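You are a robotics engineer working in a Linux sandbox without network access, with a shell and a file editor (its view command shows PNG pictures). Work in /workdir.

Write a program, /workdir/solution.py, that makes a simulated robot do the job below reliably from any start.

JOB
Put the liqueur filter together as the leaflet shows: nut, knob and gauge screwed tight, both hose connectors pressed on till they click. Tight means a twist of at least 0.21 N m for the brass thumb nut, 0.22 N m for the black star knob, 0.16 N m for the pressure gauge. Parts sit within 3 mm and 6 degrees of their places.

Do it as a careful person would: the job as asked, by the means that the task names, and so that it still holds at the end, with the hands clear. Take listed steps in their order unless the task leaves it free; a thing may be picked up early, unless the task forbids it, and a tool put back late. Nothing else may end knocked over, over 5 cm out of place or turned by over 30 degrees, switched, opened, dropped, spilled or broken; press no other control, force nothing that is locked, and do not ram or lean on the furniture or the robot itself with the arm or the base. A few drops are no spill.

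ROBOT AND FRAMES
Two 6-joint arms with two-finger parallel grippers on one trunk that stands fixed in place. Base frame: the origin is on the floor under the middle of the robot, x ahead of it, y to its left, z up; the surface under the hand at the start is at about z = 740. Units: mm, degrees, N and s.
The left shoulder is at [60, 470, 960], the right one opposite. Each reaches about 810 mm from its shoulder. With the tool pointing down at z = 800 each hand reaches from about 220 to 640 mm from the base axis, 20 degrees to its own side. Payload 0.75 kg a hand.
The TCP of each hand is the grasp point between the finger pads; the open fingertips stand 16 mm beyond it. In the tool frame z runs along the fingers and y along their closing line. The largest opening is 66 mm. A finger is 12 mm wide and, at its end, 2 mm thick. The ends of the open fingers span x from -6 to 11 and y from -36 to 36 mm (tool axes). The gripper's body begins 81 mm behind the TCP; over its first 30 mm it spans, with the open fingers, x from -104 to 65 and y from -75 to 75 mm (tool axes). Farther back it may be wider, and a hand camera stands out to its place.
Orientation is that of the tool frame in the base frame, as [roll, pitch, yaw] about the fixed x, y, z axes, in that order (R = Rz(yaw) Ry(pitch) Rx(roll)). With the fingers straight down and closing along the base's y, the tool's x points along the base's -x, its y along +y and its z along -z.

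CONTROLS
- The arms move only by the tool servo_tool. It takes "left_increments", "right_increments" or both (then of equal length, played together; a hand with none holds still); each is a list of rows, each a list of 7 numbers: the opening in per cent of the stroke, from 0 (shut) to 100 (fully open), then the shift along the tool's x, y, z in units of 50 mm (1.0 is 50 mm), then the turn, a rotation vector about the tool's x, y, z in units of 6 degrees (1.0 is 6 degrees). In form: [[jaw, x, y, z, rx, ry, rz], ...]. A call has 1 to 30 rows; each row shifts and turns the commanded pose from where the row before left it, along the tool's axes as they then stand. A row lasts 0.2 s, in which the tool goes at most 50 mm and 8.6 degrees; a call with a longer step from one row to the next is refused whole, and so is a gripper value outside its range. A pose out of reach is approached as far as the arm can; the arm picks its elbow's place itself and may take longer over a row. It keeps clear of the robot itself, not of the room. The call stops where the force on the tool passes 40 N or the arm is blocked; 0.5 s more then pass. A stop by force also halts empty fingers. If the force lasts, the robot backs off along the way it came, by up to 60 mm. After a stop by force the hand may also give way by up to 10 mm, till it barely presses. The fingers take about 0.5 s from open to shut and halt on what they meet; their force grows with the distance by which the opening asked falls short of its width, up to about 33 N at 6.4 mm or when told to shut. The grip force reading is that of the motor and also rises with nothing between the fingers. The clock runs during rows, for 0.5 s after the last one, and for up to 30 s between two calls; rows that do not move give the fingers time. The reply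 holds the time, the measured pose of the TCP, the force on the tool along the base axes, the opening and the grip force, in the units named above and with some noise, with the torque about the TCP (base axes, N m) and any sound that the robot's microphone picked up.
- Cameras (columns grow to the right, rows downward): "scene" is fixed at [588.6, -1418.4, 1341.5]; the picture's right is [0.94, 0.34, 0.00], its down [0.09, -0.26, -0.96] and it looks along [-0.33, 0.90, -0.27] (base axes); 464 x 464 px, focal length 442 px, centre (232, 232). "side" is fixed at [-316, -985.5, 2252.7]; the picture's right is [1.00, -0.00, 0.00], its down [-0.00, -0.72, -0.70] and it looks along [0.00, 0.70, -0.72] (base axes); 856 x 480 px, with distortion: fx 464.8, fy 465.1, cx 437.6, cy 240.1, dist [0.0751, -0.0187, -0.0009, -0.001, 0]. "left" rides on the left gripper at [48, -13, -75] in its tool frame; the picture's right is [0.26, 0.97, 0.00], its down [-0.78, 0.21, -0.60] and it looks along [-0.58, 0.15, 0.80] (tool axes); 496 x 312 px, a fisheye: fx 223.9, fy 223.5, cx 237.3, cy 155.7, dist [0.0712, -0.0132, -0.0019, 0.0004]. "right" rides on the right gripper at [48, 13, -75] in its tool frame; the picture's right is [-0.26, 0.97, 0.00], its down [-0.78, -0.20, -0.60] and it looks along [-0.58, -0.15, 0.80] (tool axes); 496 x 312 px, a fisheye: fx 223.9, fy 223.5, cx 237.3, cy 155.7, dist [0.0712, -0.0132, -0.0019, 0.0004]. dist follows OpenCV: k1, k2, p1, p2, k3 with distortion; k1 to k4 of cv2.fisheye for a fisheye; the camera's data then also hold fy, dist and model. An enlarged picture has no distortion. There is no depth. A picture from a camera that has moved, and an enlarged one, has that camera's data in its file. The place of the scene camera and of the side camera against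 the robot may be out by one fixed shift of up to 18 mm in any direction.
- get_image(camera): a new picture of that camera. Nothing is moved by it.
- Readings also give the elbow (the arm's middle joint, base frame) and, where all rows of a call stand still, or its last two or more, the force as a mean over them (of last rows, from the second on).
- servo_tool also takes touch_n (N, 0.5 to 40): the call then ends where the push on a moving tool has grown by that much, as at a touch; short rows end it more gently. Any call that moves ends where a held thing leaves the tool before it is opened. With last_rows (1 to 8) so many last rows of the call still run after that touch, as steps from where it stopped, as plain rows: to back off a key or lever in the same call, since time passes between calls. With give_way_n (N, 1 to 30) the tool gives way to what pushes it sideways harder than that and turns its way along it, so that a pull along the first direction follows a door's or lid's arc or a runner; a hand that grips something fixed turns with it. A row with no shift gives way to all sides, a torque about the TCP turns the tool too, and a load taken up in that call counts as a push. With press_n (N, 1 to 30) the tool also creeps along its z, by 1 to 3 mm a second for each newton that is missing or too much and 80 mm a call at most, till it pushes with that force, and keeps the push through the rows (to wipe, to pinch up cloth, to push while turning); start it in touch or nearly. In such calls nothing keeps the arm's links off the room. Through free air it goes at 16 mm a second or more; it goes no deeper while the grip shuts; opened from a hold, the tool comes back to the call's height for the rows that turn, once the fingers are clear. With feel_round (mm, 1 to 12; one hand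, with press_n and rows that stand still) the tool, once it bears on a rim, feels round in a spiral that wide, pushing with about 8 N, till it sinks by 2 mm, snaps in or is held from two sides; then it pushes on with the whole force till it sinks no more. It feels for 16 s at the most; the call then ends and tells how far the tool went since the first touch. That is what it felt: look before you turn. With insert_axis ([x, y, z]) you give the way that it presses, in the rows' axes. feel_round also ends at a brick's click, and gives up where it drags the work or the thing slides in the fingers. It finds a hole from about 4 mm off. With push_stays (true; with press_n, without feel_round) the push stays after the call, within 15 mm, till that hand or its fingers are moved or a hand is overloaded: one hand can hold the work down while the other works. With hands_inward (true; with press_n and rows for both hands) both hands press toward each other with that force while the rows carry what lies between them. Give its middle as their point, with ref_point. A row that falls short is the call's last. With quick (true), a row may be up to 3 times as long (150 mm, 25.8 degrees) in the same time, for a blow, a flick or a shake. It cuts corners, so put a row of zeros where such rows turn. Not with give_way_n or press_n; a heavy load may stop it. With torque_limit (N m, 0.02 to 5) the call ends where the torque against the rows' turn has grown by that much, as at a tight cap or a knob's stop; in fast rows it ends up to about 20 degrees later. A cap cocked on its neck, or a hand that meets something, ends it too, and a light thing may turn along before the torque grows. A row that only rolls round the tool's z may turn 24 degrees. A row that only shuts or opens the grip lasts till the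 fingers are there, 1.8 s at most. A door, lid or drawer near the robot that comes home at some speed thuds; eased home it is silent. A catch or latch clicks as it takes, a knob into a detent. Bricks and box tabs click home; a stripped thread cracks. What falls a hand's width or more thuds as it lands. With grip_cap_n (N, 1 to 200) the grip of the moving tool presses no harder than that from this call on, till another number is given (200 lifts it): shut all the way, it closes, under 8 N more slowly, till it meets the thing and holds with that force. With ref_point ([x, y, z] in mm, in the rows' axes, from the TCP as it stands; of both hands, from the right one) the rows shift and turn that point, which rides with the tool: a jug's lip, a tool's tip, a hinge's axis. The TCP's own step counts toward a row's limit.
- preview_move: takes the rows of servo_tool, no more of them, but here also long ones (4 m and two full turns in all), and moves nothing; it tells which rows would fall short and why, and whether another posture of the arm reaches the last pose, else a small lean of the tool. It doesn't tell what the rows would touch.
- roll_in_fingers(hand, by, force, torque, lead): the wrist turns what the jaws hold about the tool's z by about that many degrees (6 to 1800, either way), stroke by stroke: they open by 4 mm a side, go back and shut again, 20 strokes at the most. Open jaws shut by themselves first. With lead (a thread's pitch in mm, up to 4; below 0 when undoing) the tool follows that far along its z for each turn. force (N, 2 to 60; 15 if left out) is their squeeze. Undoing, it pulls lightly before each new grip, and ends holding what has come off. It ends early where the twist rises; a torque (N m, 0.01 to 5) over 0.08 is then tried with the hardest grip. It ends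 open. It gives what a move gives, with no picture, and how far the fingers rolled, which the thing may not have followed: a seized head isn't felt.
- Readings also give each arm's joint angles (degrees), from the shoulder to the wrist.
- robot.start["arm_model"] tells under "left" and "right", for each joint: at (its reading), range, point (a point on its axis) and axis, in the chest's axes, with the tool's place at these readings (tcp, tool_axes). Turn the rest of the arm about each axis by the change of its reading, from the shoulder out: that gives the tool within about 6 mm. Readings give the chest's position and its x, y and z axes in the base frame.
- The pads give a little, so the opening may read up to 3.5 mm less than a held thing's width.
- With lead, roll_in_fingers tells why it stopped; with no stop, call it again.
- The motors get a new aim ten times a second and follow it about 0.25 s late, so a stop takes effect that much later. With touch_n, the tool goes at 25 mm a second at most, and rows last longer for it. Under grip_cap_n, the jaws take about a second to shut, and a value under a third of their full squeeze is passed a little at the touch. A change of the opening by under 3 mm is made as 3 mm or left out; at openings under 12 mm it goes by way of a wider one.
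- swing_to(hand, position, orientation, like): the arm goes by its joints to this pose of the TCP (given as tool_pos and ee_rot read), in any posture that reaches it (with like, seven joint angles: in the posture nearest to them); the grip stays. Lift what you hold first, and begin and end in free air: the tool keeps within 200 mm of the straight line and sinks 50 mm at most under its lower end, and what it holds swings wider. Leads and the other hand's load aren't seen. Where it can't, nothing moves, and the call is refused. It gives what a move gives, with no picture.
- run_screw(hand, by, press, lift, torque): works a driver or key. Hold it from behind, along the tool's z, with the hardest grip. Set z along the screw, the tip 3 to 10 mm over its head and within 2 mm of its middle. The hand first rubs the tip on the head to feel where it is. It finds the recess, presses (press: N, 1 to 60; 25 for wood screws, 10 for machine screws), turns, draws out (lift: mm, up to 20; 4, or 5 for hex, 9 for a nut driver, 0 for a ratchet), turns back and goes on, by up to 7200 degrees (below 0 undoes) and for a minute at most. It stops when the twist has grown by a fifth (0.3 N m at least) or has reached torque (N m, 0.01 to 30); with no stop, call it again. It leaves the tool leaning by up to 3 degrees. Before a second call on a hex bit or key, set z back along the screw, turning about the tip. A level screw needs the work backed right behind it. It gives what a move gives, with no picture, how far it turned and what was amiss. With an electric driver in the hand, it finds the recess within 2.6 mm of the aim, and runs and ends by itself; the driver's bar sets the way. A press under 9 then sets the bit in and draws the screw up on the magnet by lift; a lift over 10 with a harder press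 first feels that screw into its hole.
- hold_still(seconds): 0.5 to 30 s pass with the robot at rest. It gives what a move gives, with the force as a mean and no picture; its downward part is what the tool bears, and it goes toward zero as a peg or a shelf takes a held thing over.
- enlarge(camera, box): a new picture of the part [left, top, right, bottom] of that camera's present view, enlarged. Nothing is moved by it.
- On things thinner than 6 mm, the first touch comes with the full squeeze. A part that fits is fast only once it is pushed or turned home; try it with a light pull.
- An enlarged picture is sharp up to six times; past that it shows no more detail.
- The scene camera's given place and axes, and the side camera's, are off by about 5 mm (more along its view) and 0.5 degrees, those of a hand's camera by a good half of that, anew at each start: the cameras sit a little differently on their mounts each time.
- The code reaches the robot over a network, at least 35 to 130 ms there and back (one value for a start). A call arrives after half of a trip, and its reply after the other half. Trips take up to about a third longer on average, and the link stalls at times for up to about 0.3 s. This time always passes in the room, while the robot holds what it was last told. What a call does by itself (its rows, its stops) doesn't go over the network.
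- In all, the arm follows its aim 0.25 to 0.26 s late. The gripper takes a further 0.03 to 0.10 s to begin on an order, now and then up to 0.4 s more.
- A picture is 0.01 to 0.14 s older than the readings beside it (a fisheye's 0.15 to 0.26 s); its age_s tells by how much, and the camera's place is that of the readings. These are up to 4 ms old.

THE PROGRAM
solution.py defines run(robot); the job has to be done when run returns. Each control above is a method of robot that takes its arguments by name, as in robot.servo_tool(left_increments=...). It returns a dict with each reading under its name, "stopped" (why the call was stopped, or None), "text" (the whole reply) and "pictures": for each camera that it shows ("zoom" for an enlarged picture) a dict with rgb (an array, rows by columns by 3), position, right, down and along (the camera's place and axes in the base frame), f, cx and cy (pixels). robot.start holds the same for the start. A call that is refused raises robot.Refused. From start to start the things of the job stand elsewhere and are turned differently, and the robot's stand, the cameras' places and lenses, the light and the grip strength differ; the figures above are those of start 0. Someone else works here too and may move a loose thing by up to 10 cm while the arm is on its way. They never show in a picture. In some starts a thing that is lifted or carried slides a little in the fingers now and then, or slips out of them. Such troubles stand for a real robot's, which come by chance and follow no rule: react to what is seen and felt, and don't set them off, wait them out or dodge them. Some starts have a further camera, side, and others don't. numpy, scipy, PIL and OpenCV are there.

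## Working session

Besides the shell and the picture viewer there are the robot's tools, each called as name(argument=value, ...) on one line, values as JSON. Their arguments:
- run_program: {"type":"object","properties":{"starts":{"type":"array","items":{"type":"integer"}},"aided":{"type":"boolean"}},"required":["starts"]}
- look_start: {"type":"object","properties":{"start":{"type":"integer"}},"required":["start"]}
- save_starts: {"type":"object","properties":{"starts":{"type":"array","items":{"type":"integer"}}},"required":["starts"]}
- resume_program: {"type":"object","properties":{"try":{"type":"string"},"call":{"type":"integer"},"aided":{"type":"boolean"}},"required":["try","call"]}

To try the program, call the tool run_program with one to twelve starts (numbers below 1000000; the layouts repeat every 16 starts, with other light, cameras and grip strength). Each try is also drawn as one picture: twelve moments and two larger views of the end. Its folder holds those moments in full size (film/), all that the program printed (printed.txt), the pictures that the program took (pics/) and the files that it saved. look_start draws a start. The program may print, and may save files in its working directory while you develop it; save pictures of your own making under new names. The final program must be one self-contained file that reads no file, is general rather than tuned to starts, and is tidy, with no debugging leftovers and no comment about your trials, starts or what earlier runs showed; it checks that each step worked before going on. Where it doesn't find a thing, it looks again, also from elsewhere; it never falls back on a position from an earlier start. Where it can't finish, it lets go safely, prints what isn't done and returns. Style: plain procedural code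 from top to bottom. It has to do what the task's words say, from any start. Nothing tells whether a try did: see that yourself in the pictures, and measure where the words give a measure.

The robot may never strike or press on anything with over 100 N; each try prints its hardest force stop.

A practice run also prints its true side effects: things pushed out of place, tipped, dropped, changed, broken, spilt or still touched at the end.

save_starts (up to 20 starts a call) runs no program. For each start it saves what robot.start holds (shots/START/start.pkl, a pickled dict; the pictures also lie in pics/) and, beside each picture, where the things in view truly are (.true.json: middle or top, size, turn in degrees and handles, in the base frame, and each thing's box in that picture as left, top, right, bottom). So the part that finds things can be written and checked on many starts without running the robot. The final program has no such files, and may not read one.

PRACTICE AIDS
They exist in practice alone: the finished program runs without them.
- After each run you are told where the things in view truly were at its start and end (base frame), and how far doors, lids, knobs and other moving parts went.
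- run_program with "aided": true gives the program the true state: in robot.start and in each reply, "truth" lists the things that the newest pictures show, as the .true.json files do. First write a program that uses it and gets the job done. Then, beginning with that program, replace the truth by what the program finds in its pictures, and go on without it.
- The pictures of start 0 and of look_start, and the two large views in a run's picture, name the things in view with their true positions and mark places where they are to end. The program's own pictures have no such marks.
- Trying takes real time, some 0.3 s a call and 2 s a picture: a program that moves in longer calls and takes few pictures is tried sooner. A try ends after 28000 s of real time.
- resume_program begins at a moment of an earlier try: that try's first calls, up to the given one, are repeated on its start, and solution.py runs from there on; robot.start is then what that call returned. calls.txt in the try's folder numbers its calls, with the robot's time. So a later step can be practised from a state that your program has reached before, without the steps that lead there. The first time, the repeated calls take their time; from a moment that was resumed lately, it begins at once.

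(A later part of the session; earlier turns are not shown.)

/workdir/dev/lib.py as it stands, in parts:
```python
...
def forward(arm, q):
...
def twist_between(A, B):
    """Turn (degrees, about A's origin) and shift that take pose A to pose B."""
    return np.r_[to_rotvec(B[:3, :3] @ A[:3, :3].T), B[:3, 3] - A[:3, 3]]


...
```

```bash
cd /workdir; sed -n 968,992p runs/037_start153/log.txt | grep -vE "TWIST|weigh" | cut -c1-150; echo; grep -nE "^(TURN|BASE|DONE|PLAN)" runs/037_start159/log.txt | cut -c1-130 | awk '{k=$0; sub(/.*\(\[/,"",k); if ($0 !~ /BASE/ || k!=last) print; if ($0 ~ /BASE/) last=k}'
```

```text
  1087 1557s r set_jaw<screw<fit_in r3 T[68.4 35.4 65.7] F[-1. -1. -3.] Tz-0.02 w49.0  
  1088 1560s r turn<screw<fit_in r11 T[69.9 52.2 64.9] F[-6. -4.  1.] Tz0.05 w49.0  
  1089 1561s r settle<screw<fit_in r3 T[70.7 51.7 64.2] F[0. 0. 1.] Tz-0.02 w49.0  
  1090 1562s r settle<screw<fit_in r3 T[67.4 39.2 67.7] F[ 1.  1. -1.] Tz-0.02 w49.0  
  1091 1564s r settle<screw<fit_in r3 T[67.3 38.4 67.8] F[-0. -1. -0.] Tz0.01 w49.0  
  1092 1565s r settle<screw<fit_in r3 T[70.2 49.9 63.2] F[ 6.  5. -1.] Tz0.05 w49.0  
  1093 1566s r set_jaw<screw<fit_in r3 T[71.6 47.7 62.7] F[ 1.  0. -0.] Tz0.01 w37.0  
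  1095 1572s r turn<screw<fit_in r13 T[71.9 33.  62.2] F[-3. -3.  0.] Tz-0.03 w37.0  
  1097 1574s r set_jaw<screw<fit_in r3 T[68.2 35.3 65.1] F[-1. -1. -2.] Tz0.00 w49.0  
  1098 1577s r turn<screw<fit_in r11 T[67.8 51.6 64.6] F[-6. -4.  0.] Tz0.00 w49.0  
  1099 1578s r settle<screw<fit_in r3 T[72.6 54.2 60.3] F[ 5.  5. -1.] Tz0.01 w49.0  
  1100 1579s r settle<screw<fit_in r3 T[70.7 41.  64.1] F[ 8.  6. -2.] Tz-0.03 w49.4  
  1101 1580s r settle<screw<fit_in r3 T[70.8 40.3 65.4] F[ 3.  0. -3.] Tz-0.01 w50.2  
  1102 1581s r settle<screw<fit_in r3 T[72.  53.6 61. ] F[-4. -4.  1.] Tz-0.02 w49.0  
  1103 1583s r set_jaw<screw<fit_in r3 T[80.2 63.3 60.8] F[-3. -6.  1.] Tz-0.06 w0.0  
TROUBLE it isn't between the fingers check_grip<screw<fit_in
  1104 1585s r bear<relax<free_hands r5 T[82.7 61.2 55.7] F[ 0. -1.  0.] Tz0.04 w0.0  
  1105 1586s r set_jaw<free_hands r3 T[83.  59.5 56.2] F[-2. -4.  0.] Tz-0.00 w10.1  
  1106 1588s r glide<leave<free_hands r7 T[ 98.6  61.8 114.4] F[ 5.  5. -0.] Tz-0.00 w10.1  
  1107 1592s r travel<park<take_turn r19 T[ 576.2 -107.3  256.2] F[2. 0. 2.] Tz-0.04 w10.1  
  1108 1596s l travel<look_down_on<find_base r13 T[-56.9 -34.1 327.6] F[-3.  2. -2.] Tz0.03 w45.8  
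  1109 1597s l set_jaw<look_down_on<find_base r3 T[-57.1 -33.9 327.5] F[-0. -0.  0.] Tz-0.00 w65.8  

3:PLAN red seal ring left lean -40.0 z6.5 open 26 cost 5.0 stop None
15:BASE (array([354.2, -32.1, 740.5]), np.float64(176.8), array([0., 0.])) ([348.0, -27.0, 819.0], 177.0)
35:DONE 0 red seal ring 179
37:PLAN blue spacer disc left lean 5.0 z8.0 open 64 cost 3.1 stop None
77:DONE 1 blue spacer disc 234
79:PLAN brown filter pad left lean 5.0 z8.0 open 64 cost 2.8 stop None
89:PLAN brown filter pad left lean -5.0 z8.0 open 64 cost 3.0 stop None
97:PLAN brown filter pad left lean 10.0 z8.0 open 64 cost 2.3 stop None
134:DONE 2 brown filter pad 325
136:PLAN blue spacer disc left lean 5.0 z8.0 open 64 cost 2.5 stop None
175:DONE 3 blue spacer disc 376
177:PLAN yellow filter pad left lean 5.0 z8.0 open 64 cost 2.1 stop None
217:DONE 4 yellow filter pad 434
219:PLAN blue spacer disc left lean 10.0 z8.0 open 64 cost 2.2 stop None
253:DONE 5 blue spacer disc 477
255:PLAN white filter pad left lean 5.0 z8.0 open 64 cost 2.0 stop None
289:DONE 6 white filter pad 522
291:PLAN blue spacer disc left lean 5.0 z8.0 open 64 cost 2.0 stop None
333:DONE 7 blue spacer disc 576
335:PLAN brass thumb nut right lean 0.0 z10.0 open 52 cost 1.2 stop None
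368:TURN left 0 318.0 657.0
486:DONE 8 brass thumb nut 780
488:PLAN clear filter bell right lean 5.0 z105.5 open 48 cost 0.8 stop None
530:DONE 9 clear filter bell 846
532:PLAN black star knob right lean 5.0 z12.0 open 55.5 cost 0.4 stop None
558:TURN right 0 72.0 408.0
661:DONE 10 black star knob 1037
663:PLAN pressure gauge right lean 10.0 z23.0 open 60 cost 0.5 stop None
692:TURN right 16 510.0 621.0
919:BASE None ([350.0, -40.0, 819.0], -175.0)
937:TURN right 16 510.0 621.0
972:DONE 11 pressure gauge 1434
974:PLAN red hose connector right lean -55.0 z11.0 open 34 cost 13.0 stop None
1023:BASE (array([356.4, -45.4, 740.3]), np.float64(-175.5), array([0., 0.])) ([350.0, -39.0, 819.0], -175.0)
1026:DONE 12 red hose connector 1526
1028:PLAN blue hose connector right lean 45.0 z14.0 open 42 cost 16.6 stop (array([374.,  64., 740.]), array([0., 0., 1.]))
1048:PLAN blue hose connector left lean -5.0 z11.0 open 42 cost 2.3 stop None
1080:BASE (array([356.9, -43.3, 740.6]), np.float64(-174.9), array([ 0., -0.])) ([350.0, -40.0, 819.0], -175.0)
1101:DONE 13 blue hose connector 1652
```

```bash
cd /workdir; sed -n 692,930p runs/037_start159/log.txt | grep -vE "TWIST|weigh|steer" | cut -c1-125 | awk 'NR<22 || NR>95'
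```

```text
TURN right 16 510.0 621.0
  727 1095s r travel<reach_round<screw r8 T[ 82.9  38.  127.4] F[ 1.  3. -1.] Tz0.00 w56.2  
BASE (array([353.7, -32.4, 742.3]), np.float64(176.6), array([0.01, 0.  ])) ([348.0, -27.0, 819.0], 177.0)
  729 1097s r glide<reach_round<screw r6 T[77.8 34.6 86. ] F[-0.  0.  1.] Tz0.01 w56.2  
PIN pressure gauge m0.43 s0.66 (array([-0.5, -0.7,  4.7]), np.float64(0.3)) err[ 6.5 -3.6 -0.3] tilt 0.3/0 true on base [66.4
  731 1100s r glide<reach_round<screw r7 T[68.7 33.4 61. ] F[-1. -3.  1.] Tz-0.02 w56.2  
  732 1101s r set_jaw<screw<fit_in r3 T[68.3 32.9 61.3] F[-1. -3.  1.] Tz-0.05 w49.1  
  733 1103s r turn<screw<fit_in r8 T[66.5 32.3 60.7] F[-1. -2.  0.] Tz0.01 w49.1  
  735 1106s r set_jaw<screw<fit_in r3 T[65.4 33.3 59.9] F[-1. -2. -0.] Tz0.01 w38.6  
  737 1111s r turn<screw<fit_in r19 T[67.3 29.2 59.1] F[-3. -6.  3.] Tz0.10 w38.6  
  739 1113s r set_jaw<screw<fit_in r3 T[66.4 30.5 59.1] F[-1. -2. -0.] Tz-0.00 w48.6  
  740 1117s r turn<screw<fit_in r16 T[67.1 34.1 59.8] F[-2. -3.  0.] Tz-0.00 w48.6  
  742 1119s r set_jaw<screw<fit_in r3 T[65.6 33.3 60.2] F[-1. -2.  1.] Tz-0.01 w38.3  
  744 1125s r turn<screw<fit_in r19 T[67.3 29.6 59.4] F[-1. -2.  1.] Tz0.05 w38.3  
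  746 1127s r set_jaw<screw<fit_in r3 T[66.8 32.1 59.9] F[-1. -2. -0.] Tz-0.02 w49.4  
  747 1131s r turn<screw<fit_in r16 T[67.3 35.1 59.6] F[-2. -2.  1.] Tz0.01 w49.4  
  749 1133s r set_jaw<screw<fit_in r3 T[65.4 32.6 60.4] F[-1.  0.  1.] Tz0.04 w38.3  
  751 1140s r turn<screw<fit_in r19 T[66.9 30.1 59.6] F[-1. -1.  1.] Tz-0.06 w38.3  
  753 1142s r set_jaw<screw<fit_in r3 T[65.1 30.7 59.7] F[-0.  0. -0.] Tz-0.05 w49.4  
  754 1146s r turn<screw<fit_in r16 T[67.2 36.9 58.7] F[-3. -2.  1.] Tz0.02 w49.4  
  755 1147s r settle<screw<fit_in r3 T[67.2 36.4 59. ] F[-1. -0. -2.] Tz-0.01 w49.4  
  872 1285s r settle<screw<fit_in r3 T[56.7 44.1 66.3] F[ 1.  3. -2.] Tz0.03 w49.4  
  873 1286s r set_jaw<screw<fit_in r3 T[61.6 43.1 66.3] F[-1.  4. -0.] Tz0.05 w37.8  
  875 1293s r turn<screw<fit_in r19 T[62.7 41.5 65.7] F[-5. -2. -0.] Tz-0.06 w37.8  
  877 1295s r set_jaw<screw<fit_in r3 T[59.6 42.3 66. ] F[-6. -1. -1.] Tz-0.18 w48.6  
  878 1300s r turn<screw<fit_in r22 T[56.8 46.8 68.2] F[-3. -0.  2.] Tz0.07 w49.1  
  879 1302s r settle<screw<fit_in r3 T[56.9 47.5 67.6] F[-3. -2.  1.] Tz0.04 w49.1  
  880 1303s r settle<screw<fit_in r3 T[58.4 36.3 62. ] F[-1. -2.  1.] Tz0.03 w48.9  
  881 1304s r settle<screw<fit_in r3 T[65.3 35.7 61.1] F[-0. -4.  1.] Tz0.02 w49.4  
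  882 1305s r settle<screw<fit_in r3 T[56.6 45.3 60.8] F[-1.  3. -1.] Tz0.07 w49.4  
  883 1306s r set_jaw<screw<fit_in r3 T[61.8 44.4 60.7] F[-2.  4. -0.] Tz0.05 w38.3  
  885 1314s r turn<screw<fit_in r19 T[62.4 44.1 60.8] F[-5.  1. -2.] Tz-0.15 w38.3  
  887 1316s r set_jaw<screw<fit_in r3 T[58.6 46.4 62.9] F[-6. -1. -4.] Tz-0.26 w48.9  
  888 1322s r turn<screw<fit_in r26 T[54.  50.1 68.2] F[-2. -0. -0.] Tz0.00 w49.4  
  889 1323s r settle<screw<fit_in r3 T[54.1 49.5 68. ] F[-1. -1.  1.] Tz0.01 w49.4  
  890 1324s r settle<screw<fit_in r3 T[62.7 35.1 61.5] F[-1. -2.  1.] Tz0.09 w49.4  
  891 1326s r settle<screw<fit_in r3 T[62.8 34.9 61.5] F[ 1. -3.  1.] Tz0.04 w49.4  
  892 1327s r settle<screw<fit_in r3 T[54.3 49.1 65.4] F[ 2.  3. -1.] Tz0.06 w49.4  
  893 1328s r set_jaw<screw<fit_in r3 T[59.3 48.3 65. ] F[-1.  4. -0.] Tz-0.02 w38.1  
  895 1335s r turn<screw<fit_in r19 T[60.2 46.2 64.7] F[-4. -2. -0.] Tz-0.12 w38.1  
  897 1337s r set_jaw<screw<fit_in r3 T[58.1 46.5 65.1] F[-7. -3. -1.] Tz-0.15 w48.3  
  898 1343s r turn<screw<fit_in r26 T[54.3 51.  67.8] F[-3. -2.  2.] Tz0.00 w49.1  
  899 1344s r settle<screw<fit_in r3 T[55.1 51.3 67.3] F[-2. -2.  1.] Tz0.01 w48.9  
  900 1345s r settle<screw<fit_in r3 T[61.6 35.8 61.8] F[-1. -3.  1.] Tz-0.05 w48.9  
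  901 1346s r settle<screw<fit_in r3 T[62.5 34.9 61.7] F[-0. -4.  1.] Tz0.24 w49.1  
  902 1348s r settle<screw<fit_in r3 T[54.3 48.7 62.1] F[ 1.  3. -2.] Tz0.06 w49.1  
  903 1349s r set_jaw<screw<fit_in r3 T[59.1 48.  61.9] F[-0.  4. -1.] Tz-0.00 w38.1  
  905 1352s r turn<screw<fit_in r19 T[60.2 47.7 62.1] F[-1. -1.  5.] Tz0.29 w38.1 row 10 (right hand): the torque grew by the
  906 1353s r turn<tighten<screw r1 T[60.2 47.9 62.1] F[-6. -1.  0.] Tz-0.05 w38.1  
  908 1354s r turn<tighten<screw r1 T[60.3 47.8 62.1] F[-5. -1.  0.] Tz-0.08 w38.1  
  910 1355s r turn<tighten<screw r1 T[60.3 47.7 62.1] F[-5. -1. -0.] Tz-0.12 w38.1  
  912 1356s r turn<tighten<screw r1 T[60.2 47.7 62.2] F[-5. -1.  1.] Tz-0.11 w38.1  
  914 1356s r turn<tighten<screw r1 T[60.4 47.8 62.1] F[-6. -2.  0.] Tz-0.11 w38.1  
  916 1357s r turn<tighten<screw r1 T[60.3 47.7 62. ] F[-5. -1. -0.] Tz-0.07 w38.1  
  918 1358s r turn<tighten<screw r1 T[60.4 47.6 62. ] F[-6. -2. -1.] Tz-0.15 w38.1  
  920 1359s r turn<tighten<screw r1 T[60.4 47.6 62.1] F[-6. -4.  0.] Tz-0.22 w38.1  
TIGHT True 67 0.1
  923 1361s r set_jaw<screw<fit_in r3 T[51.7 49.6 63.6] F[-1. -1. -1.] Tz-0.00 w49.1  
  924 1363s r turn<screw<fit_in r3 T[49.3 46.5 70.5] F[ 1.  6. -2.] Tz0.06 w49.4  
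  925 1364s r settle<screw<fit_in r3 T[49.6 46.2 70.4] F[-0.  1.  0.] Tz0.04 w49.1  
  926 1365s r settle<screw<fit_in r3 T[59.2 41.2 61.1] F[ 1. -4.  2.] Tz-0.11 w49.7  
  927 1366s r settle<screw<fit_in r3 T[58.4 40.1 60.5] F[ 3. -8.  3.] Tz-0.09 w50.5  
  928 1367s r settle<screw<fit_in r3 T[52.4 47.6 61. ] F[-0.  2. -2.] Tz0.05 w49.4  
  929 1369s r set_jaw<screw<fit_in r3 T[55.3 45.7 61.1] F[ 0.  5. -1.] Tz0.09 w38.6  
  931 1370s r turn<tighten<screw r1 T[55.6 45.9 61.1] F[ 0.  7. -4.] Tz-0.47 w38.6  
  933 1371s r turn<tighten<screw r1 T[55.7 46.1 61.2] F[ 1.  6. -2.] Tz-0.44 w38.6  
TIGHT True 75 0.1
  936 1373s r set_jaw<screw<fit_in r3 T[52.5 49.5 60.7] F[-1.  2. -3.] Tz-0.03 w48.9  
  937 1375s r glide<leave<screw r7 T[ 44.7  89.5 129.2] F[ 1.  2. -1.] Tz0.03 w48.6  
BASE None ([350.0, -40.0, 819.0], -175.0)
PIN pressure gauge m0.07 s0.11 None 
  941 1378s r travel<look_down_on<sightings_of r6 T[ 40.5  34.3 179.9] F[-2. -3. -0.] Tz0.03 w48.6  
  942 1380s r set_jaw<look_down_on<sightings_of r3 T[ 39.9  33.5 180.1] F[-2. -2. -0.] Tz0.04 w65.6  
BASE None ([350.0, -40.0, 819.0], -175.0)
PIN pressure gauge m0.09 s0.14 None 
  945 1382s r travel<look_down_on<sightings_of r8 T[ 65.5  11.  130.8] F[ 0. -0.  1.] Tz-0.02 w65.6  
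BASE None ([350.0, -40.0, 819.0], -175.0)
PIN pressure gauge m0.07 s0.10 None 
TROUBLE it doesn't sit in its place fit_in
  948 1385s r glide<leave<free_hands r7 T[ 66.8  11.  193.6] F[-0. -0. -1.] Tz0.03 w65.6  
  949 1387s r travel<look_down_on<find_base r7 T[ 53.9  68.8 366.7] F[-1.  0. -1.] Tz0.02 w65.6  
```

```bash
cd /workdir; sed -n 692,930p runs/037_start159/log.txt | grep -vE "TWIST" | cut -c1-110 | awk '$1>=778 && $1<=850' | sed 's/<screw<fit_in//; s/<screw//'
```

```text
  779 1183s r turn<tighten r1 T[67.2 35.  61.1] F[-3.  3. -8.] Tz-0.08 w38.3  
  781 1184s r turn<tighten r1 T[67.2 35.1 61. ] F[-3.  3. -9.] Tz-0.16 w38.3  
  783 1185s r turn<tighten r1 T[66.6 35.5 61. ] F[-2.  2. -8.] Tz-0.14 w38.3  
  785 1186s r turn<tighten r1 T[66.6 35.3 61.1] F[-3.  1. -9.] Tz-0.09 w38.3  
  787 1187s r turn<tighten r1 T[66.5 35.2 61.1] F[-2.  1. -7.] Tz-0.07 w38.3  
  789 1188s r turn<tighten r1 T[66.4 35.1 61.1] F[-2.  2. -7.] Tz-0.06 w38.3  
  791 1188s r weigh r1 T[65.5 36.5 61.3] F[ -4.  -1. -11.] Tz-0.07 w38.3  
  792 1190s r set_jaw r3 T[60.3 38.3 62.6] F[-3.  0. -4.] Tz-0.08 w49.1  
  793 1192s r turn r10 T[51.3 37.2 73.8] F[ 1.  6. -1.] Tz0.11 w49.7  
  794 1193s r settle r3 T[53.6 38.7 72.2] F[-1.  2.  2.] Tz0.04 w49.7  
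  795 1195s r settle r3 T[62.8 37.  59.9] F[ 0. -1.  1.] Tz-0.01 w49.4  
  796 1196s r settle r3 T[67.2 35.1 59.8] F[ 2. -0. -3.] Tz-0.01 w49.7  
  797 1197s r settle r3 T[54.5 39.3 71.3] F[-1.  2. -2.] Tz0.03 w49.7  
  798 1198s r set_jaw r3 T[57.9 36.6 71.3] F[-2.  4. -1.] Tz0.06 w37.5  
  799 1199s r weigh r1 T[57.9 36.6 71.4] F[-0.  5. -0.] Tz0.11 w37.5  
  800 1200s r turn<tighten r1 T[57.8 36.9 71.4] F[-2.  2.  3.] Tz0.08 w37.5  
  802 1201s r turn<tighten r1 T[57.6 37.  71.4] F[-2.  1.  4.] Tz0.08 w37.8  
  804 1202s r turn<tighten r1 T[57.4 37.2 71.5] F[-4.  1.  5.] Tz-0.03 w37.5  
  806 1202s r turn<tighten r1 T[57.4 37.4 71.4] F[-4.  0.  5.] Tz-0.01 w37.5  
  808 1204s r turn<tighten r1 T[57.2 37.6 71.4] F[-4.  0.  5.] Tz-0.01 w37.5  
  810 1204s r turn<tighten r1 T[56.9 38.  71.5] F[-3.  1.  5.] Tz-0.09 w37.5  
  812 1205s r turn<tighten r1 T[56.9 38.2 71.4] F[-2. -1.  6.] Tz-0.03 w37.5  
  814 1206s r turn<tighten r1 T[56.8 38.5 71.5] F[-4.  0.  6.] Tz-0.01 w37.5  
  816 1207s r turn<tighten r1 T[56.8 38.6 71.4] F[-3. -1.  5.] Tz0.00 w37.5  
  818 1208s r turn<tighten r1 T[56.8 38.9 71.4] F[-3. -2.  4.] Tz0.05 w37.5  
  820 1209s r turn<tighten r1 T[56.6 39.2 71.2] F[-4. -2.  4.] Tz0.05 w37.5  
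  822 1210s r turn<tighten r1 T[56.5 39.6 71.1] F[-4. -3.  6.] Tz-0.08 w37.5  
  824 1210s r turn<tighten r1 T[56.5 39.7 71.2] F[-5. -2.  7.] Tz-0.04 w37.5  
  826 1211s r turn<tighten r1 T[56.5 39.9 71.1] F[-4. -3.  6.] Tz-0.10 w37.5  
  828 1212s r turn<tighten r1 T[56.6 40.5 71.2] F[-4. -2.  6.] Tz-0.08 w37.5  
  830 1213s r turn<tighten r1 T[56.5 40.6 71.1] F[-4. -6.  8.] Tz-0.04 w37.8  
  832 1214s r turn<tighten r1 T[56.6 41.1 70.9] F[-5. -3.  8.] Tz-0.17 w37.8  
  834 1215s r turn<tighten r1 T[56.8 41.2 70.9] F[-4. -5.  6.] Tz-0.05 w37.8  
  836 1216s r weigh r1 T[56.8 41.1 70.9] F[-4. -7.  2.] Tz-0.00 w37.8  
  837 1217s r set_jaw r3 T[53.7 39.7 70.8] F[-1. -2.  1.] Tz-0.01 w48.6  
  838 1220s r turn r13 T[57.4 41.3 70.7] F[-4. -1.  1.] Tz0.07 w48.9  
  839 1221s r settle r3 T[57.5 41.7 69.5] F[-3. -1.  2.] Tz0.01 w48.9  
  840 1222s r settle r3 T[57.  36.2 62. ] F[-1. -2.  1.] Tz-0.04 w48.6  
  841 1224s r settle r3 T[65.6 35.  61.2] F[ 0. -1.  0.] Tz-0.02 w48.9  
  842 1225s r settle r3 T[57.7 40.7 63.6] F[ 0.  3. -2.] Tz0.08 w48.9  
  843 1226s r set_jaw r3 T[62.4 39.6 63.4] F[-1.  5. -1.] Tz0.01 w38.3  
  844 1227s r weigh r1 T[62.3 39.6 63.4] F[-1.  6.  0.] Tz0.14 w38.3  
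  845 1233s r turn r19 T[62.1 40.4 63.4] F[-6. -2. -0.] Tz-0.01 w38.3  
  846 1234s r weigh r1 T[62.  40.3 63.4] F[-6. -4. -3.] Tz0.02 w38.3  
  847 1235s r set_jaw r3 T[61.3 40.9 63.9] F[-7. -3. -3.] Tz-0.21 w48.6  
  848 1241s r turn r26 T[57.1 43.9 68.9] F[-4.  0.  2.] Tz0.03 w49.7  
  849 1242s r settle r3 T[56.9 44.2 68.7] F[-4. -1.  2.] Tz0.01 w49.7  
  850 1244s r settle r3 T[59.7 37.1 61.5] F[-1. -3.  0.] Tz0.00 w49.4  
```

```bash
cd /workdir; sed -n 692,930p runs/037_start159/log.txt | grep -vE "TWIST" | cut -c1-210 | awk '$1>=754 && $1<=780' | sed 's/<screw<fit_in//; s/<screw//'; cd dev; python3 - <<'E'
from off import *
import glob
for f in sorted(glob.glob('../runs/*/joints.pkl')):
    J=pickle.load(open(f,'rb'))
    for j in J:
        if j['stop']: print(j['stop'])
E
grep -n "def twist_between" -A12 src/s*.py
```

```text
  754 1146s r turn r16 T[67.2 36.9 58.7] F[-3. -2.  1.] Tz0.02 w49.4  
  755 1147s r settle r3 T[67.2 36.4 59. ] F[-1. -0. -2.] Tz-0.01 w49.4  
  756 1148s r settle r3 T[65.3 32.3 63. ] F[ 1.  1. -2.] Tz-0.03 w49.4  
  757 1149s r steer<settle r2 T[64.8 33.4 62.8] F[ 2.  1. -1.] Tz-0.05 w49.4  
  758 1150s r steer<settle r2 T[65.3 34.1 62.5] F[ 1.  2. -1.] Tz0.03 w49.4  
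  759 1152s r set_jaw r3 T[65.6 34.1 62.5] F[ 1.  2. -0.] Tz-0.04 w38.1  
  760 1152s r weigh r1 T[65.5 34.1 62.5] F[0. 1. 2.] Tz-0.06 w38.1  
  761 1160s r turn r19 T[68.5 29.  61.8] F[-3. -2.  3.] Tz-0.01 w38.1  
  762 1160s r weigh r1 T[68.5 29.  61.8] F[-2. -0.  0.] Tz-0.08 w38.1  
  763 1162s r set_jaw r3 T[63.2 31.  61.6] F[-1. -1.  0.] Tz0.05 w49.1  
  764 1168s r turn r26 T[66.2 36.4 60.3] F[-2. -2.  1.] Tz0.01 w49.1  
  765 1169s r settle r3 T[66.2 35.6 60.9] F[-2. -2.  1.] Tz-0.02 w49.1  
  766 1170s r steer<settle r2 T[64.  32.  61.9] F[ 0. -0.  1.] Tz-0.05 w49.1  
  767 1171s r steer<settle r2 T[65.6 33.9 61.2] F[-2. -1.  1.] Tz-0.01 w49.1  
  768 1172s r set_jaw r3 T[65.5 33.9 61.2] F[-2. -1.  1.] Tz0.03 w38.3  
  769 1173s r weigh r1 T[65.5 33.9 61.2] F[-0. -0.  5.] Tz0.05 w38.3  
  770 1179s r turn r19 T[68.6 30.3 60.4] F[0. 1. 4.] Tz0.04 w38.3 row 17 (right hand): the torque grew by the amount asked; the commanded pose is now the me 
  771 1180s r turn<tighten r1 T[68.7 31.3 60.7] F[-3.  9. -4.] Tz-0.24 w38.3  
  773 1181s r turn<tighten r1 T[68.3 32.6 60.7] F[-4.  6. -6.] Tz-0.19 w38.3  
  775 1182s r turn<tighten r1 T[67.4 34.9 60.9] F[-2.  3. -8.] Tz-0.03 w38.3  
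  777 1182s r turn<tighten r1 T[67.3 35.  61. ] F[-5.  3. -7.] Tz-0.12 w38.3  
  779 1183s r turn<tighten r1 T[67.2 35.  61.1] F[-3.  3. -8.] Tz-0.08 w38.3  
stopped in row 11 (right hand): the force on the tool changed by as much as was asked; the commanded pose now lies on the row's line, as far along as the tool got
stopped in row 9 (right hand): the force on the tool changed by as much as was asked; the commanded pose now lies on the row's line, as far along as the tool got
stopped in row 3 (right hand): the force on the tool passed its limit at 40 N (the readings are from after the stop); the commanded pose is now the measured one
stopped in row 9 (left hand): the force on the tool changed by as much as was asked; the commanded pose now lies on the row's line, as far along as the tool got
stopped in row 3 (left hand): it sank and bears again, or is held from two sides; the commanded pose is now the measured one
stopped in row 12 (left hand): the torque grew by the amount asked; the commanded pose is now the measured one
stopped in row 11 (right hand): the force on the tool changed by as much as was asked; the commanded pose now lies on the row's line, as far along as the tool got
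stopped in row 10 (right hand): the force on the tool changed by as much as was asked; the commanded pose now lies on the row's line, as far along as the tool got
stopped in row 9 (left hand): the torque grew by the amount asked; the commanded pose is now the measured one
src/s3_vision.py:185:def twist_between(A, B):
src/s3_vision.py-186-    """Turn (degrees, about A's origin) and shift that take pose A to pose B."""
src/s3_vision.py-187-    return np.r_[to_rotvec(B[:3, :3] @ A[:3, :3].T), B[:3, 3] - A[:3, 3]]
src/s3_vision.py-188-
src/s3_vision.py-189-
src/s3_vision.py-190-def fit(pics, shape, T, spans, doubt, screens=(), anchor=None):
src/s3_vision.py-191-    """Pulls a shape onto the edges of pictures, searching spans millimetres wide.
src/s3_vision.py-192-
src/s3_vision.py-193-    doubt says by how much (degrees about, millimetres along the base axes) it may leave the anchor pose."""
src/s3_vision.py-194-    anchor = T if anchor is None else anchor
src/s3_vision.py-195-    prior = np.diag(1 / np.array(doubt, float) ** 2)
src/s3_vision.py-196-    result = Bag(T=T, score=0.0, count=0, info=0 * prior)
src/s3_vision.py-197-    for span in spans:
```

```bash
cd /workdir/dev; cat > n3.py <<'E'
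from off import *
import glob
for run in sys.argv[1:]:
  L=[]
  for f in glob.glob(f'../runs/{run}/state_*.pkl'):
    d,n=pickle.load(open(f,'rb')); L.append((n,f.split('_')[-1],d))
  print(run,[a.fix[:6].round(1) for a in d['arms']],[a.friction.round(2) for a in d['arms']])
  for n,f,d in sorted(L,key=lambda x:x[0]):
    a=d['busy']; print(n,f,a.name[0],twist_between(a.read,forward(a,a.q+a.bias)).round(1), a.q.round())
E
python3 n3.py 037_start159; cd ..; for s in 145 148 149 152 154 155 156 158; do echo == $s; awk '/^TURN/{l=$3; if(l!=0)print} l!=0' runs/037_start$s/log.txt | grep -v TWIST | grep -vE "steer|weigh" | awk '/torque grew/{c=1; print; next} c==1&&/tighten/{if(!f)print; f=1; last=$0; next} c==1&&/TIGHT/{print last; print; c=2; f=0; next} c>=2&&c<8{print; c++}' | cut -c1-95 | sed 's/<screw<fit_in//; s/<screw//' | head -24; done
```

```text
037_start159 [array([-0.4, -0. ,  0.1,  2.9, -3. ,  3.1]), array([-1.9, -0.2, -0.1,  2.9,  0.6, -0.4])] [array([0.27, 0.65, 0.44, 0.12, 0.1 , 0.3 ]), array([0.27, 0.65, 0.38, 0.12, 0.1 , 0.3 ])]
91 0.pkl l [ 1.1  0.4 -0.2 -0.3  0.7 -0.4] [ 25. -21. 127.  -6.  70.  22.]
114 on0.pkl l [-0.6 -0.6  0.2 -0.9 -1.3  4.9] [46. 43. 59. 38. 85. 79.]
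123 1.pkl r [ 0.4 -0.  -0.2  1.8 -0.1  3. ] [ 64.  47.  48. -12.  91. -66.]
158 on1.pkl l [-0.3 -0.2  0.   0.5 -0.8  5.2] [60. 49. 39. -3. 89. -1.]
162 2.pkl l [-0.3 -0.2  0.   0.5 -0.8  5.2] [60. 49. 39. -3. 89. -1.]
211 on2.pkl l [-0.3 -0.4  0.3  1.5 -0.9  5.8] [61. 44. 49. -6. 81. 16.]
215 3.pkl l [-0.3 -0.4  0.3  1.5 -0.9  5.8] [61. 44. 49. -6. 81. 16.]
249 on3.pkl l [-0.2 -0.1 -0.1  0.3 -0.2 -5.2] [ 60.  51.  36.  -2.  93. -11.]
253 4.pkl l [-0.2 -0.1 -0.1  0.3 -0.2 -5.2] [ 60.  51.  36.  -2.  93. -11.]
288 on4.pkl l [-0.8 -0.2  0.1  1.2 -3.  12. ] [60. 49. 41. -3. 89. -5.]
292 5.pkl l [-0.8 -0.2  0.1  1.2 -3.  12. ] [60. 49. 41. -3. 89. -5.]
321 on5.pkl l [-0.5 -0.2 -0.2  1.7 -0.4  4.5] [ 59.  43.  52.   1.  79. -20.]
325 6.pkl l [-0.5 -0.2 -0.2  1.7 -0.4  4.5] [ 59.  43.  52.   1.  79. -20.]
354 on6.pkl l [-0.8 -0.7 -0.1 -1.   1.  10.5] [60. 52. 33. -4. 93.  3.]
358 7.pkl l [-0.8 -0.7 -0.1 -1.   1.  10.5] [60. 52. 33. -4. 93.  3.]
395 on7.pkl l [-0.6 -0.3  0.   1.  -1.7  7.1] [60. 50. 39. -3. 89.  4.]
399 8.pkl l [-0.6 -0.3  0.   1.  -1.7  7.1] [60. 50. 39. -3. 89.  4.]
430 on8.pkl r [ 0.8  0.  -0.7  2.6 -1.5  6.7] [58. 39. 56. -3. 85. 25.]
540 9.pkl l [-0.2 -0.  -0.  -0.1 -0.4  0.9] [  59.   58.   22.   -3.  103. -124.]
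575 on9.pkl r [ 0.9  0.1 -0.9  2.8 -2.8  4.9] [58. 35. 45. -2. 95. -8.]
580 10.pkl r [ 0.9 -0.1 -1.   3.3 -4.4  5.9] [53. 44. 47.  3. 92.  1.]
604 on10.pkl r [ 0.7 -0.4  0.   0.4  0.7  5.4] [60. 34. 61. -7. 82. 55.]
699 11.pkl r [ 0.5 -0.3 -0.4  1.6  0.3  5.5] [ 58.  37.  51.  -2.  92. 109.]
726 on11.pkl r [ 0.4 -0.7 -1.8 15.  -8.  10.8] [65. 26. 98. -6. 47. 12.]
990 12.pkl r [ 1.  -0.3 -1.   0.4  1.5  2.8] [ 64.  19. 105. -11.  43.  24.]
1017 on12.pkl r [ 0.4 -0.3  0.2  0.   0.4  4.6] [36. 61. 53. 57. 79. 70.]
1041 13.pkl l [-0.1 -0.6  0.3  9.4  3.1  6.9] [ 49.  58.  36.   7.  88. -70.]
1089 on13.pkl l [-0.2 -0.1 -0.1  0.4 -0.9  4.1] [  67.   45.   65.   -8.   72. -111.]
1112 14.pkl l [ 0.1  0.1 -0.   0.  -1.1  1.4] [67. 35. 76. -7. 64. 19.]
== 145
  791 1214s r turn r7 T[68.6 33.3 64.3] F[0. 0. 0.] Tz0.05 w38.2 row 3 (right hand
  792 1215s r turn<tighten r1 T[68.6 33.  64.3] F[-7. -6.  1.] Tz-0.01 w38.2  
  818 1226s r turn<tighten r1 T[68.8 31.9 64.3] F[-3. -3.  1.] Tz-0.02 w38.2  
TIGHT False 37 0.09
  821 1228s r set_jaw r3 T[70.8 30.5 63.9] F[ 1.  1. -2.] Tz0.02 w49.4  
  822 1230s r turn r6 T[73.2 30.7 66.8] F[4. 6. 0.] Tz0.03 w49.4  
  823 1231s r settle r3 T[72.6 30.3 68.6] F[-2. -3. -1.] Tz-0.03 w49.4  
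  824 1233s r settle r3 T[68.3 32.4 57.7] F[ 5.  5. -1.] Tz-0.04 w49.4  
  825 1234s r settle r3 T[67.5 32.9 64.6] F[-1. -2. -1.] Tz0.00 w49.4  
  826 1235s r set_jaw r3 T[67.7 33.  64.6] F[ 3.  2. -0.] Tz0.06 w38.2  
  889 1289s r turn r7 T[67.9 32.8 60.3] F[-3. -2. -0.] Tz0.04 w38.4 row 4 (right h
  890 1290s r turn<tighten r1 T[68.1 32.7 60.3] F[-4. -4.  2.] Tz-0.07 w38.4  
  914 1300s r turn<tighten r1 T[68.1 32.  60.2] F[-3. -2. -0.] Tz-0.07 w38.4  
TIGHT False 33 0.09
  917 1302s r set_jaw r3 T[67.9 32.5 60.2] F[ 1.  1. -1.] Tz-0.03 w49.4  
  918 1304s r turn r5 T[69.8 34.6 63. ] F[ 5.  5. -1.] Tz0.07 w49.4  
  920 1306s r set_jaw r3 T[67.7 32.9 61.6] F[ 3.  2. -0.] Tz0.04 w38.2  
  922 1308s r turn<tighten r1 T[67.6 32.9 61.6] F[4. 2. 4.] Tz-0.08 w38.2  
  924 1309s r turn<tighten r1 T[67.7 32.8 61.5] F[4. 2. 6.] Tz-0.06 w38.2  
  926 1310s r turn<tighten r1 T[67.6 32.7 61.5] F[-5. -4.  2.] Tz-0.06 w38.2  
  970 1341s r turn r7 T[68.6 33.  61.5] F[ 1.  2. -1.] Tz0.08 w38.2 row 4 (right h
  971 1342s r turn<tighten r1 T[68.5 32.9 61.5] F[5. 4. 4.] Tz-0.07 w38.2  
  995 1352s r turn<tighten r1 T[68.5 31.7 61.6] F[6. 3. 4.] Tz-0.04 w38.2  
TIGHT False 34 0.09
== 148
  649 1037s r turn r24 T[  1.9   1.  167.3] F[-2. -1.  0.] Tz0.12 w37.1 row 5 (rig
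  650 1038s r turn<tighten r1 T[  2.    1.  167.2] F[7. 9. 0.] Tz-0.06 w37.1  
  684 1054s r turn<tighten r1 T[  1.9   0.1 167.2] F[2. 3. 1.] Tz-0.04 w37.1  
TIGHT False 122 0.08
  687 1056s r set_jaw r3 T[  2.2   0.8 169.5] F[ 2.  3. -1.] Tz-0.01 w45.9  
  688 1057s r turn r3 T[  4.8   2.9 168.5] F[ 3.  3. -1.] Tz-0.01 w45.9  
  689 1058s r settle r3 T[  4.3   3.1 167.9] F[-0. -0. -0.] Tz0.03 w45.9  
  690 1059s r settle r3 T[  1.7   0.3 174.1] F[-4. -4. -1.] Tz0.01 w45.9  
  691 1060s r settle r3 T[  1.8  -1.4 168.3] F[1. 1. 1.] Tz0.04 w45.9  
  696 1066s r set_jaw r3 T[  0.5   0.4 167.2] F[ 1. -0.  1.] Tz0.03 w35.7  
  812 1283s r turn r24 T[  0.8   1.2 171.8] F[-2. -2. -0.] Tz0.22 w36.0 row 24 (ri
  813 1284s r turn<tighten r1 T[  1.2   0.9 171.6] F[ 6. 10.  3.] Tz-0.19 w36.0  
  813 1284s r turn<tighten r1 T[  1.2   0.9 171.6] F[ 6. 10.  3.] Tz-0.19 w36.0  
TIGHT False 5 0.07
  816 1286s r set_jaw r3 T[  5.    1.4 171.4] F[ 2.  2. -0.] Tz-0.01 w45.9  
  817 1289s r turn r10 T[  6.3   2.3 171.7] F[3. 4. 0.] Tz0.02 w45.9  
  818 1290s r settle r3 T[  6.    2.2 172.1] F[-1. -1. -0.] Tz0.01 w45.9  
  819 1291s r settle r3 T[  2.2  -0.1 172. ] F[-4. -4. -0.] Tz0.05 w45.9  
  820 1293s r set_jaw r3 T[  2.4   0.3 171.9] F[-1. -1. -0.] Tz0.02 w36.4  
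  822 1294s r turn<tighten r1 T[  2.2   0.3 171.8] F[-1. -4.  9.] Tz-0.22 w36.4  
  948 1481s r turn r19 T[67.4 35.6 62. ] F[-3.  0. -4.] Tz0.15 w38.1 row 3 (right 
  949 1482s r turn<tighten r1 T[67.4 35.7 62. ] F[4. 3. 2.] Tz-0.04 w38.1  
  983 1497s r turn<tighten r1 T[69.2 34.2 61.7] F[2. 2. 2.] Tz-0.06 w38.1  
TIGHT False 105 0.07
== 149
  736 1154s r turn r19 T[67.4 34.6 61.9] F[1. 1. 1.] Tz0.19 w38.4 row 4 (right han
  737 1154s r turn<tighten r1 T[67.3 34.8 61.7] F[1. 1. 1.] Tz-0.13 w38.4  
  771 1168s r turn<tighten r1 T[68.4 33.7 61.5] F[ 1. -1.  1.] Tz-0.08 w38.4  
TIGHT False 99 0.04
  774 1170s r set_jaw r3 T[66.3 35.  63.8] F[ 2.  0. -2.] Tz0.02 w49.3  
  775 1171s r turn r1 T[67.  34.5 63.4] F[-1. -0.  0.] Tz-0.01 w49.3  
  777 1173s r set_jaw r3 T[68.2 33.4 63.1] F[-0. -0.  4.] Tz-0.04 w38.4  
  779 1175s r turn<tighten r1 T[68.1 33.4 63.1] F[-0. -1. 10.] Tz-0.04 w38.4  
  781 1176s r turn<tighten r1 T[68.  33.1 63.1] F[-1. -3. 12.] Tz0.09 w38.4  
  783 1177s r turn<tighten r1 T[68.1 33.2 63.1] F[-4. -2. 13.] Tz-0.03 w38.4  
  821 1198s r turn r19 T[67.5 34.6 62. ] F[ 2.  1. -0.] Tz0.23 w38.4 row 4 (right 
  822 1199s r turn<tighten r1 T[67.3 34.8 61.9] F[-5.  0.  4.] Tz-0.19 w38.4  
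  856 1213s r turn<tighten r1 T[68.1 34.3 61.5] F[-2.  0.  3.] Tz-0.10 w38.4  
TIGHT False 98 0.04
  859 1215s r set_jaw r3 T[66.6 35.2 62.9] F[ 1.  1. -2.] Tz-0.01 w48.4  
  860 1216s r turn r1 T[64.6 36.  63.8] F[ 3.  1. -2.] Tz-0.01 w48.4  
  861 1217s r settle r3 T[64.9 34.8 63.6] F[ 1.  1. -0.] Tz-0.03 w48.4  
  862 1218s r settle r3 T[67.8 34.1 62.8] F[1. 0. 1.] Tz0.01 w48.4  
  863 1219s r set_jaw r3 T[68.3 33.7 62.5] F[ 0. -1.  5.] Tz-0.05 w38.1  
  865 1221s r turn<tighten r1 T[68.4 33.7 62.3] F[-1. -3.  6.] Tz-0.15 w38.4  
  906 1244s r turn r19 T[67.4 33.7 60.9] F[1. 1. 0.] Tz0.17 w38.4 row 5 (right han
  907 1245s r turn<tighten r1 T[67.4 33.7 60.7] F[4. 1. 3.] Tz0.12 w38.4  
  941 1259s r turn<tighten r1 T[68.9 32.  60.3] F[2. 1. 0.] Tz-0.04 w38.4  
TIGHT False 93 0.04
== 152
  742 1181s l turn r19 T[67.2 33.5 59.8] F[-2.  3. -3.] Tz0.07 w38.4 row 3 (left h
  743 1182s l turn<tighten r1 T[66.8 33.5 59.8] F[ 2. -3.  5.] Tz0.05 w38.4  
  777 1198s l turn<tighten r1 T[67.4 33.  59.9] F[-1.  0.  6.] Tz0.01 w38.4  
TIGHT False 103 0.04
  780 1200s l set_jaw r3 T[66.8 34.  59.8] F[ 0. -1.  0.] Tz-0.02 w49.3  
  781 1201s l turn r1 T[67.5 33.9 55.5] F[ 2. -4. -2.] Tz-0.02 w49.3  
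  782 1203s l settle r3 T[68.5 33.2 55.7] F[ 2. -3. -1.] Tz0.07 w49.3  
  783 1204s l settle r3 T[66.6 30.  62.1] F[ 3. -4. -2.] Tz-0.08 w49.3  
  784 1205s l settle r3 T[69.3 34.3 61.5] F[ 3. -5. -1.] Tz-0.07 w49.3  
  786 1208s l set_jaw r3 T[68.9 33.6 61.9] F[ 2. -3. -0.] Tz-0.02 w38.4  
  877 1328s l turn r19 T[67.8 34.7 63.2] F[-1.  3. -3.] Tz0.07 w37.7 row 4 (left h
  878 1329s l turn<tighten r1 T[67.2 34.6 63.1] F[-0.  2.  7.] Tz-0.13 w38.1  
  912 1345s l turn<tighten r1 T[68.8 33.2 62.7] F[-1.  2.  8.] Tz-0.01 w37.7  
TIGHT False 100 0.08
  915 1347s l set_jaw r3 T[68.8 34.2 62.9] F[-1.  1.  0.] Tz0.01 w49.0  
  916 1348s l turn r2 T[65.8 34.  62.7] F[-2.  4.  1.] Tz0.03 w49.0  
  920 1353s l set_jaw r3 T[68.  33.6 62.4] F[1. 0. 2.] Tz0.08 w38.1  
  922 1354s l turn<tighten r1 T[68.3 33.7 62.4] F[ 1. -1.  6.] Tz-0.06 w38.1  
  924 1355s l turn<tighten r1 T[68.5 33.6 62.3] F[-0. -0.  6.] Tz0.02 w38.1  
  926 1356s l turn<tighten r1 T[68.5 33.5 62.3] F[-1. -0.  7.] Tz-0.01 w38.1  
  977 1403s l turn r19 T[67.4 35.9 62.5] F[-2.  4.  0.] Tz0.11 w37.7 row 3 (left h
  978 1404s l turn<tighten r1 T[67.5 35.9 62.6] F[ 1. -5.  4.] Tz-0.15 w37.7  
  986 1408s l turn<tighten r1 T[68.1 35.5 62.2] F[ 1. -2.  3.] Tz-0.39 w37.7  
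TIGHT True 111 0.08
== 154
  687 1074s l turn r19 T[66.3 33.8 60.3] F[ 1.  2. -3.] Tz0.20 w38.5 row 4 (left h
  688 1075s l turn<tighten r1 T[66.2 33.8 60.2] F[ 3. -6.  3.] Tz0.01 w38.5  
  722 1091s l turn<tighten r1 T[67.3 32.3 60. ] F[ 4. -6.  1.] Tz-0.02 w38.5  
TIGHT False 96 0.08
  725 1093s l set_jaw r3 T[66.9 32.6 61.3] F[ 2. -4. -2.] Tz-0.04 w48.4  
  726 1095s l turn r3 T[65.9 32.1 61.4] F[-3.  3.  0.] Tz0.06 w48.4  
  731 1100s l set_jaw r3 T[67.8 32.7 60.6] F[-2.  2.  0.] Tz0.05 w38.5  
  733 1102s l turn<tighten r1 T[67.8 32.6 60.6] F[ 2. -5.  2.] Tz0.04 w38.5  
  735 1103s l turn<tighten r1 T[68.  32.5 60.4] F[ 3. -4.  3.] Tz0.07 w38.5  
  737 1104s l turn<tighten r1 T[67.9 32.6 60.4] F[ 2. -3.  1.] Tz-0.23 w38.5  
  810 1190s l turn r19 T[67.1 33.  60.6] F[-0.  2. -3.] Tz0.20 w38.5 row 3 (left h
  811 1190s l turn<tighten r1 T[66.8 33.3 60.5] F[-1.  1.  4.] Tz-0.11 w38.5  
  845 1206s l turn<tighten r1 T[68.1 32.1 59.7] F[ 0. -2.  5.] Tz0.05 w38.5  
TIGHT False 101 0.05
  848 1208s l set_jaw r3 T[67.  32.  59.6] F[-0. -0. -1.] Tz-0.03 w48.4  
  849 1209s l turn r2 T[65.2 33.7 62.3] F[-3.  4.  1.] Tz0.04 w48.4  
  852 1213s l set_jaw r3 T[68.  33.3 62.4] F[-2.  4.  1.] Tz-0.04 w38.3  
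  854 1214s l turn<tighten r1 T[68.1 33.3 62.3] F[-1. -1.  5.] Tz0.08 w38.3  
  856 1215s l turn<tighten r1 T[68.1 33.2 62.3] F[-1. -1.  6.] Tz-0.04 w38.3  
  858 1216s l turn<tighten r1 T[68.1 33.3 62.2] F[-4.  2.  6.] Tz-0.17 w38.3  
  915 1277s l turn r19 T[70.3 31.6 61.5] F[ 0. -0. -1.] Tz0.05 w38.2 row 14 (left 
  916 1278s l turn<tighten r1 T[70.1 31.5 61.4] F[-2.  2.  6.] Tz0.03 w38.2  
  946 1292s l turn<tighten r1 T[69.3 28.8 61.5] F[-2.  2.  6.] Tz0.01 w38.2  
TIGHT False 41 0.05
== 155
  605 938s r turn r19 T[  0.6  -0.1 123.5] F[2. 4. 4.] Tz0.06 w30.2 row 19 (right 
  606 938s r turn<tighten r1 T[  0.9   0.3 123.4] F[ 9. 10.  2.] Tz-0.08 w30.2  
  606 938s r turn<tighten r1 T[  0.9   0.3 123.4] F[ 9. 10.  2.] Tz-0.08 w30.2  
TIGHT False 5 0.08
  609 941s r set_jaw r3 T[  3.    3.6 123.2] F[ 0.  0. -2.] Tz0.00 w41.2  
  610 943s r turn r10 T[  2.4   4.2 125.7] F[-4. -4. -0.] Tz0.04 w41.2  
  611 944s r settle r3 T[  1.6   3.2 125.5] F[-1. -1.  1.] Tz0.02 w41.2  
  613 947s r set_jaw r3 T[  0.5   2.3 126.2] F[-4. -3. -0.] Tz0.02 w30.8  
  615 948s r turn<tighten r1 T[  0.6   2.1 126.2] F[-3. -4.  4.] Tz-0.19 w30.8  
  617 949s r turn<tighten r1 T[  0.6   2.1 126.1] F[-6. -6.  6.] Tz-0.23 w30.8  
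  927 1475s r turn r21 T[  1.6   0.3 171.1] F[1. 0. 4.] Tz0.23 w36.7 row 14 (right
  928 1476s r turn<tighten r1 T[  1.8   0.4 171.1] F[-0. -1.  2.] Tz-0.23 w36.7  
  948 1484s r turn<tighten r1 T[  1.6  -0.3 171.2] F[-3. -5.  3.] Tz-0.37 w36.7  
TIGHT True 49 0.11
  951 1486s r set_jaw r3 T[  2.5  -0.8 170.8] F[-0. -0.  1.] Tz-0.03 w45.9  
  952 1488s r turn r6 T[  1.5   0.3 168.8] F[1. 2. 1.] Tz0.04 w45.9  
  953 1489s r settle r3 T[  3.4   1.3 168.2] F[-3. -2. -0.] Tz0.02 w45.9  
  954 1490s r settle r3 T[  0.6   0.5 173.4] F[-3. -3. -0.] Tz-0.03 w45.9  
  955 1491s r settle r3 T[  0.3   0.8 171.8] F[-0. -0.  1.] Tz-0.03 w45.9  
  959 1496s r set_jaw r3 T[  0.9   1.  168.7] F[-0. -1.  4.] Tz-0.07 w36.7  
  1020 1594s r turn r19 T[67.6 29.7 60.1] F[0. 1. 1.] Tz0.10 w38.6 row 19 (right h
  1021 1595s r turn<tighten r1 T[67.6 29.9 60.1] F[3. 4. 0.] Tz-0.25 w38.6  
  1027 1598s r turn<tighten r1 T[67.6 29.8 60.1] F[-2. -2.  3.] Tz-0.12 w38.4  
TIGHT False 11 0.08
== 156
  764 1164s r turn r19 T[66.2 33.1 62.6] F[-1. -0.  4.] Tz0.07 w38.3 row 3 (right 
  765 1165s r turn<tighten r1 T[66.4 33.1 62.6] F[2. 2. 3.] Tz0.08 w38.3  
  799 1180s r turn<tighten r1 T[67.7 31.7 62.3] F[-4. -2.  6.] Tz-0.04 w38.3  
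TIGHT False 103 0.08
  802 1184s r set_jaw r3 T[67.6 31.7 62.3] F[-0. -0.  1.] Tz0.00 w49.3  
  803 1185s r turn r3 T[65.7 32.7 61.6] F[ 2.  3. -1.] Tz0.02 w49.3  
  805 1187s r set_jaw r3 T[67.4 32.5 61.1] F[ 0.  2. -0.] Tz0.03 w38.3  
  807 1189s r turn<tighten r1 T[67.6 32.5 61.1] F[-3. -4.  6.] Tz0.09 w38.3  
  809 1190s r turn<tighten r1 T[67.7 32.3 61.1] F[-2. -3.  6.] Tz0.09 w38.4  
  811 1191s r turn<tighten r1 T[67.7 32.  61.1] F[-3. -3.  6.] Tz0.06 w38.4  
  869 1255s r turn r19 T[66.5 33.2 61.4] F[-0. -2.  4.] Tz0.07 w38.3 row 4 (right 
  870 1256s r turn<tighten r1 T[66.6 33.3 61.4] F[ 3.  4. -3.] Tz-0.00 w38.3  
  904 1271s r turn<tighten r1 T[67.6 31.9 61.2] F[-3. -1.  5.] Tz-0.03 w38.3  
TIGHT False 98 0.08
  907 1273s r set_jaw r3 T[66.5 32.  61.6] F[-1. -2.  1.] Tz-0.00 w49.3  
  908 1274s r turn r3 T[64.6 34.5 61.7] F[ 2.  4. -2.] Tz0.01 w49.3  
  909 1276s r settle r3 T[64.8 34.6 61.8] F[ 1.  2. -2.] Tz0.01 w49.3  
  910 1277s r settle r3 T[67.3 33.2 61.7] F[ 1.  2. -2.] Tz0.03 w49.3  
  911 1278s r set_jaw r3 T[67.6 33.2 61.7] F[ 1.  2. -0.] Tz-0.06 w38.2  
  913 1280s r turn<tighten r1 T[67.6 32.9 61.7] F[-4. -6.  6.] Tz-0.02 w38.2  
  960 1323s r turn r19 T[68.3 29.9 60.8] F[-1.  0.  4.] Tz0.20 w38.2 row 18 (right
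  961 1324s r turn<tighten r1 T[68.3 30.2 60.9] F[ 4.  8. -0.] Tz-0.22 w38.2  
  975 1330s r turn<tighten r1 T[68.1 29.5 60.8] F[-0. -1.  4.] Tz0.00 w38.2  
TIGHT False 21 0.08
== 158
  726 1158s l turn r19 T[66.9 33.3 60.2] F[ 0.  2. -4.] Tz0.18 w38.5 row 5 (left h
  727 1159s l turn<tighten r1 T[66.8 33.1 60.2] F[ 3. -4.  3.] Tz-0.07 w38.5  
  761 1176s l turn<tighten r1 T[67.8 31.4 60. ] F[ 2. -4.  2.] Tz-0.19 w38.5  
TIGHT False 93 0.08
  764 1178s l set_jaw r3 T[68.4 31.1 59.5] F[ 2. -4. -1.] Tz-0.07 w49.4  
  765 1179s l turn r5 T[66.6 31.4 59.6] F[-2.  3.  1.] Tz0.02 w49.4  
  766 1181s l settle r3 T[66.1 31.8 58.8] F[ 2. -4. -1.] Tz-0.01 w49.4  
  767 1182s l settle r3 T[66.3 32.9 60.5] F[ 3. -4. -2.] Tz0.01 w49.4  
  768 1183s l set_jaw r3 T[66.8 32.1 60.6] F[ 2. -4. -0.] Tz-0.01 w38.5  
  770 1185s l turn<tighten r1 T[66.9 32.  60.7] F[ 4. -5. -0.] Tz-0.09 w38.5  
  840 1265s l turn r19 T[67.  33.8 61.3] F[ 1.  1. -4.] Tz0.21 w38.2 row 4 (left h
  841 1266s l turn<tighten r1 T[67.  33.8 61.2] F[ 1. -3.  5.] Tz-0.07 w38.2  
  875 1282s l turn<tighten r1 T[68.5 32.2 60.9] F[ 3. -3.  2.] Tz0.01 w38.2  
TIGHT False 98 0.08
  878 1285s l set_jaw r3 T[68.2 32.2 60.9] F[ 2. -4. -1.] Tz0.02 w49.1  
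  879 1286s l turn r3 T[68.1 32.  59.4] F[-1.  4.  0.] Tz0.06 w49.1  
  880 1288s l settle r3 T[68.3 32.6 60.1] F[-2.  4.  1.] Tz-0.05 w49.1  
  882 1290s l set_jaw r3 T[67.3 32.9 60.2] F[-2.  4.  2.] Tz0.01 w38.5  
  884 1292s l turn<tighten r1 T[67.4 32.7 60.1] F[ 2. -2.  2.] Tz-0.08 w38.5  
  886 1293s l turn<tighten r1 T[67.5 32.5 60.1] F[ 4. -2.  2.] Tz-0.09 w38.5  
  935 1337s l turn r19 T[67.8 35.6 62.6] F[ 2.  1. -1.] Tz0.25 w38.2 row 4 (left h
  936 1338s l turn<tighten r1 T[67.9 35.6 62.4] F[ 0. -4.  3.] Tz-0.02 w38.2  
  970 1355s l turn<tighten r1 T[70.1 33.  62.3] F[ 1. -2.  2.] Tz-0.09 w38.2  
TIGHT False 98 0.08
```

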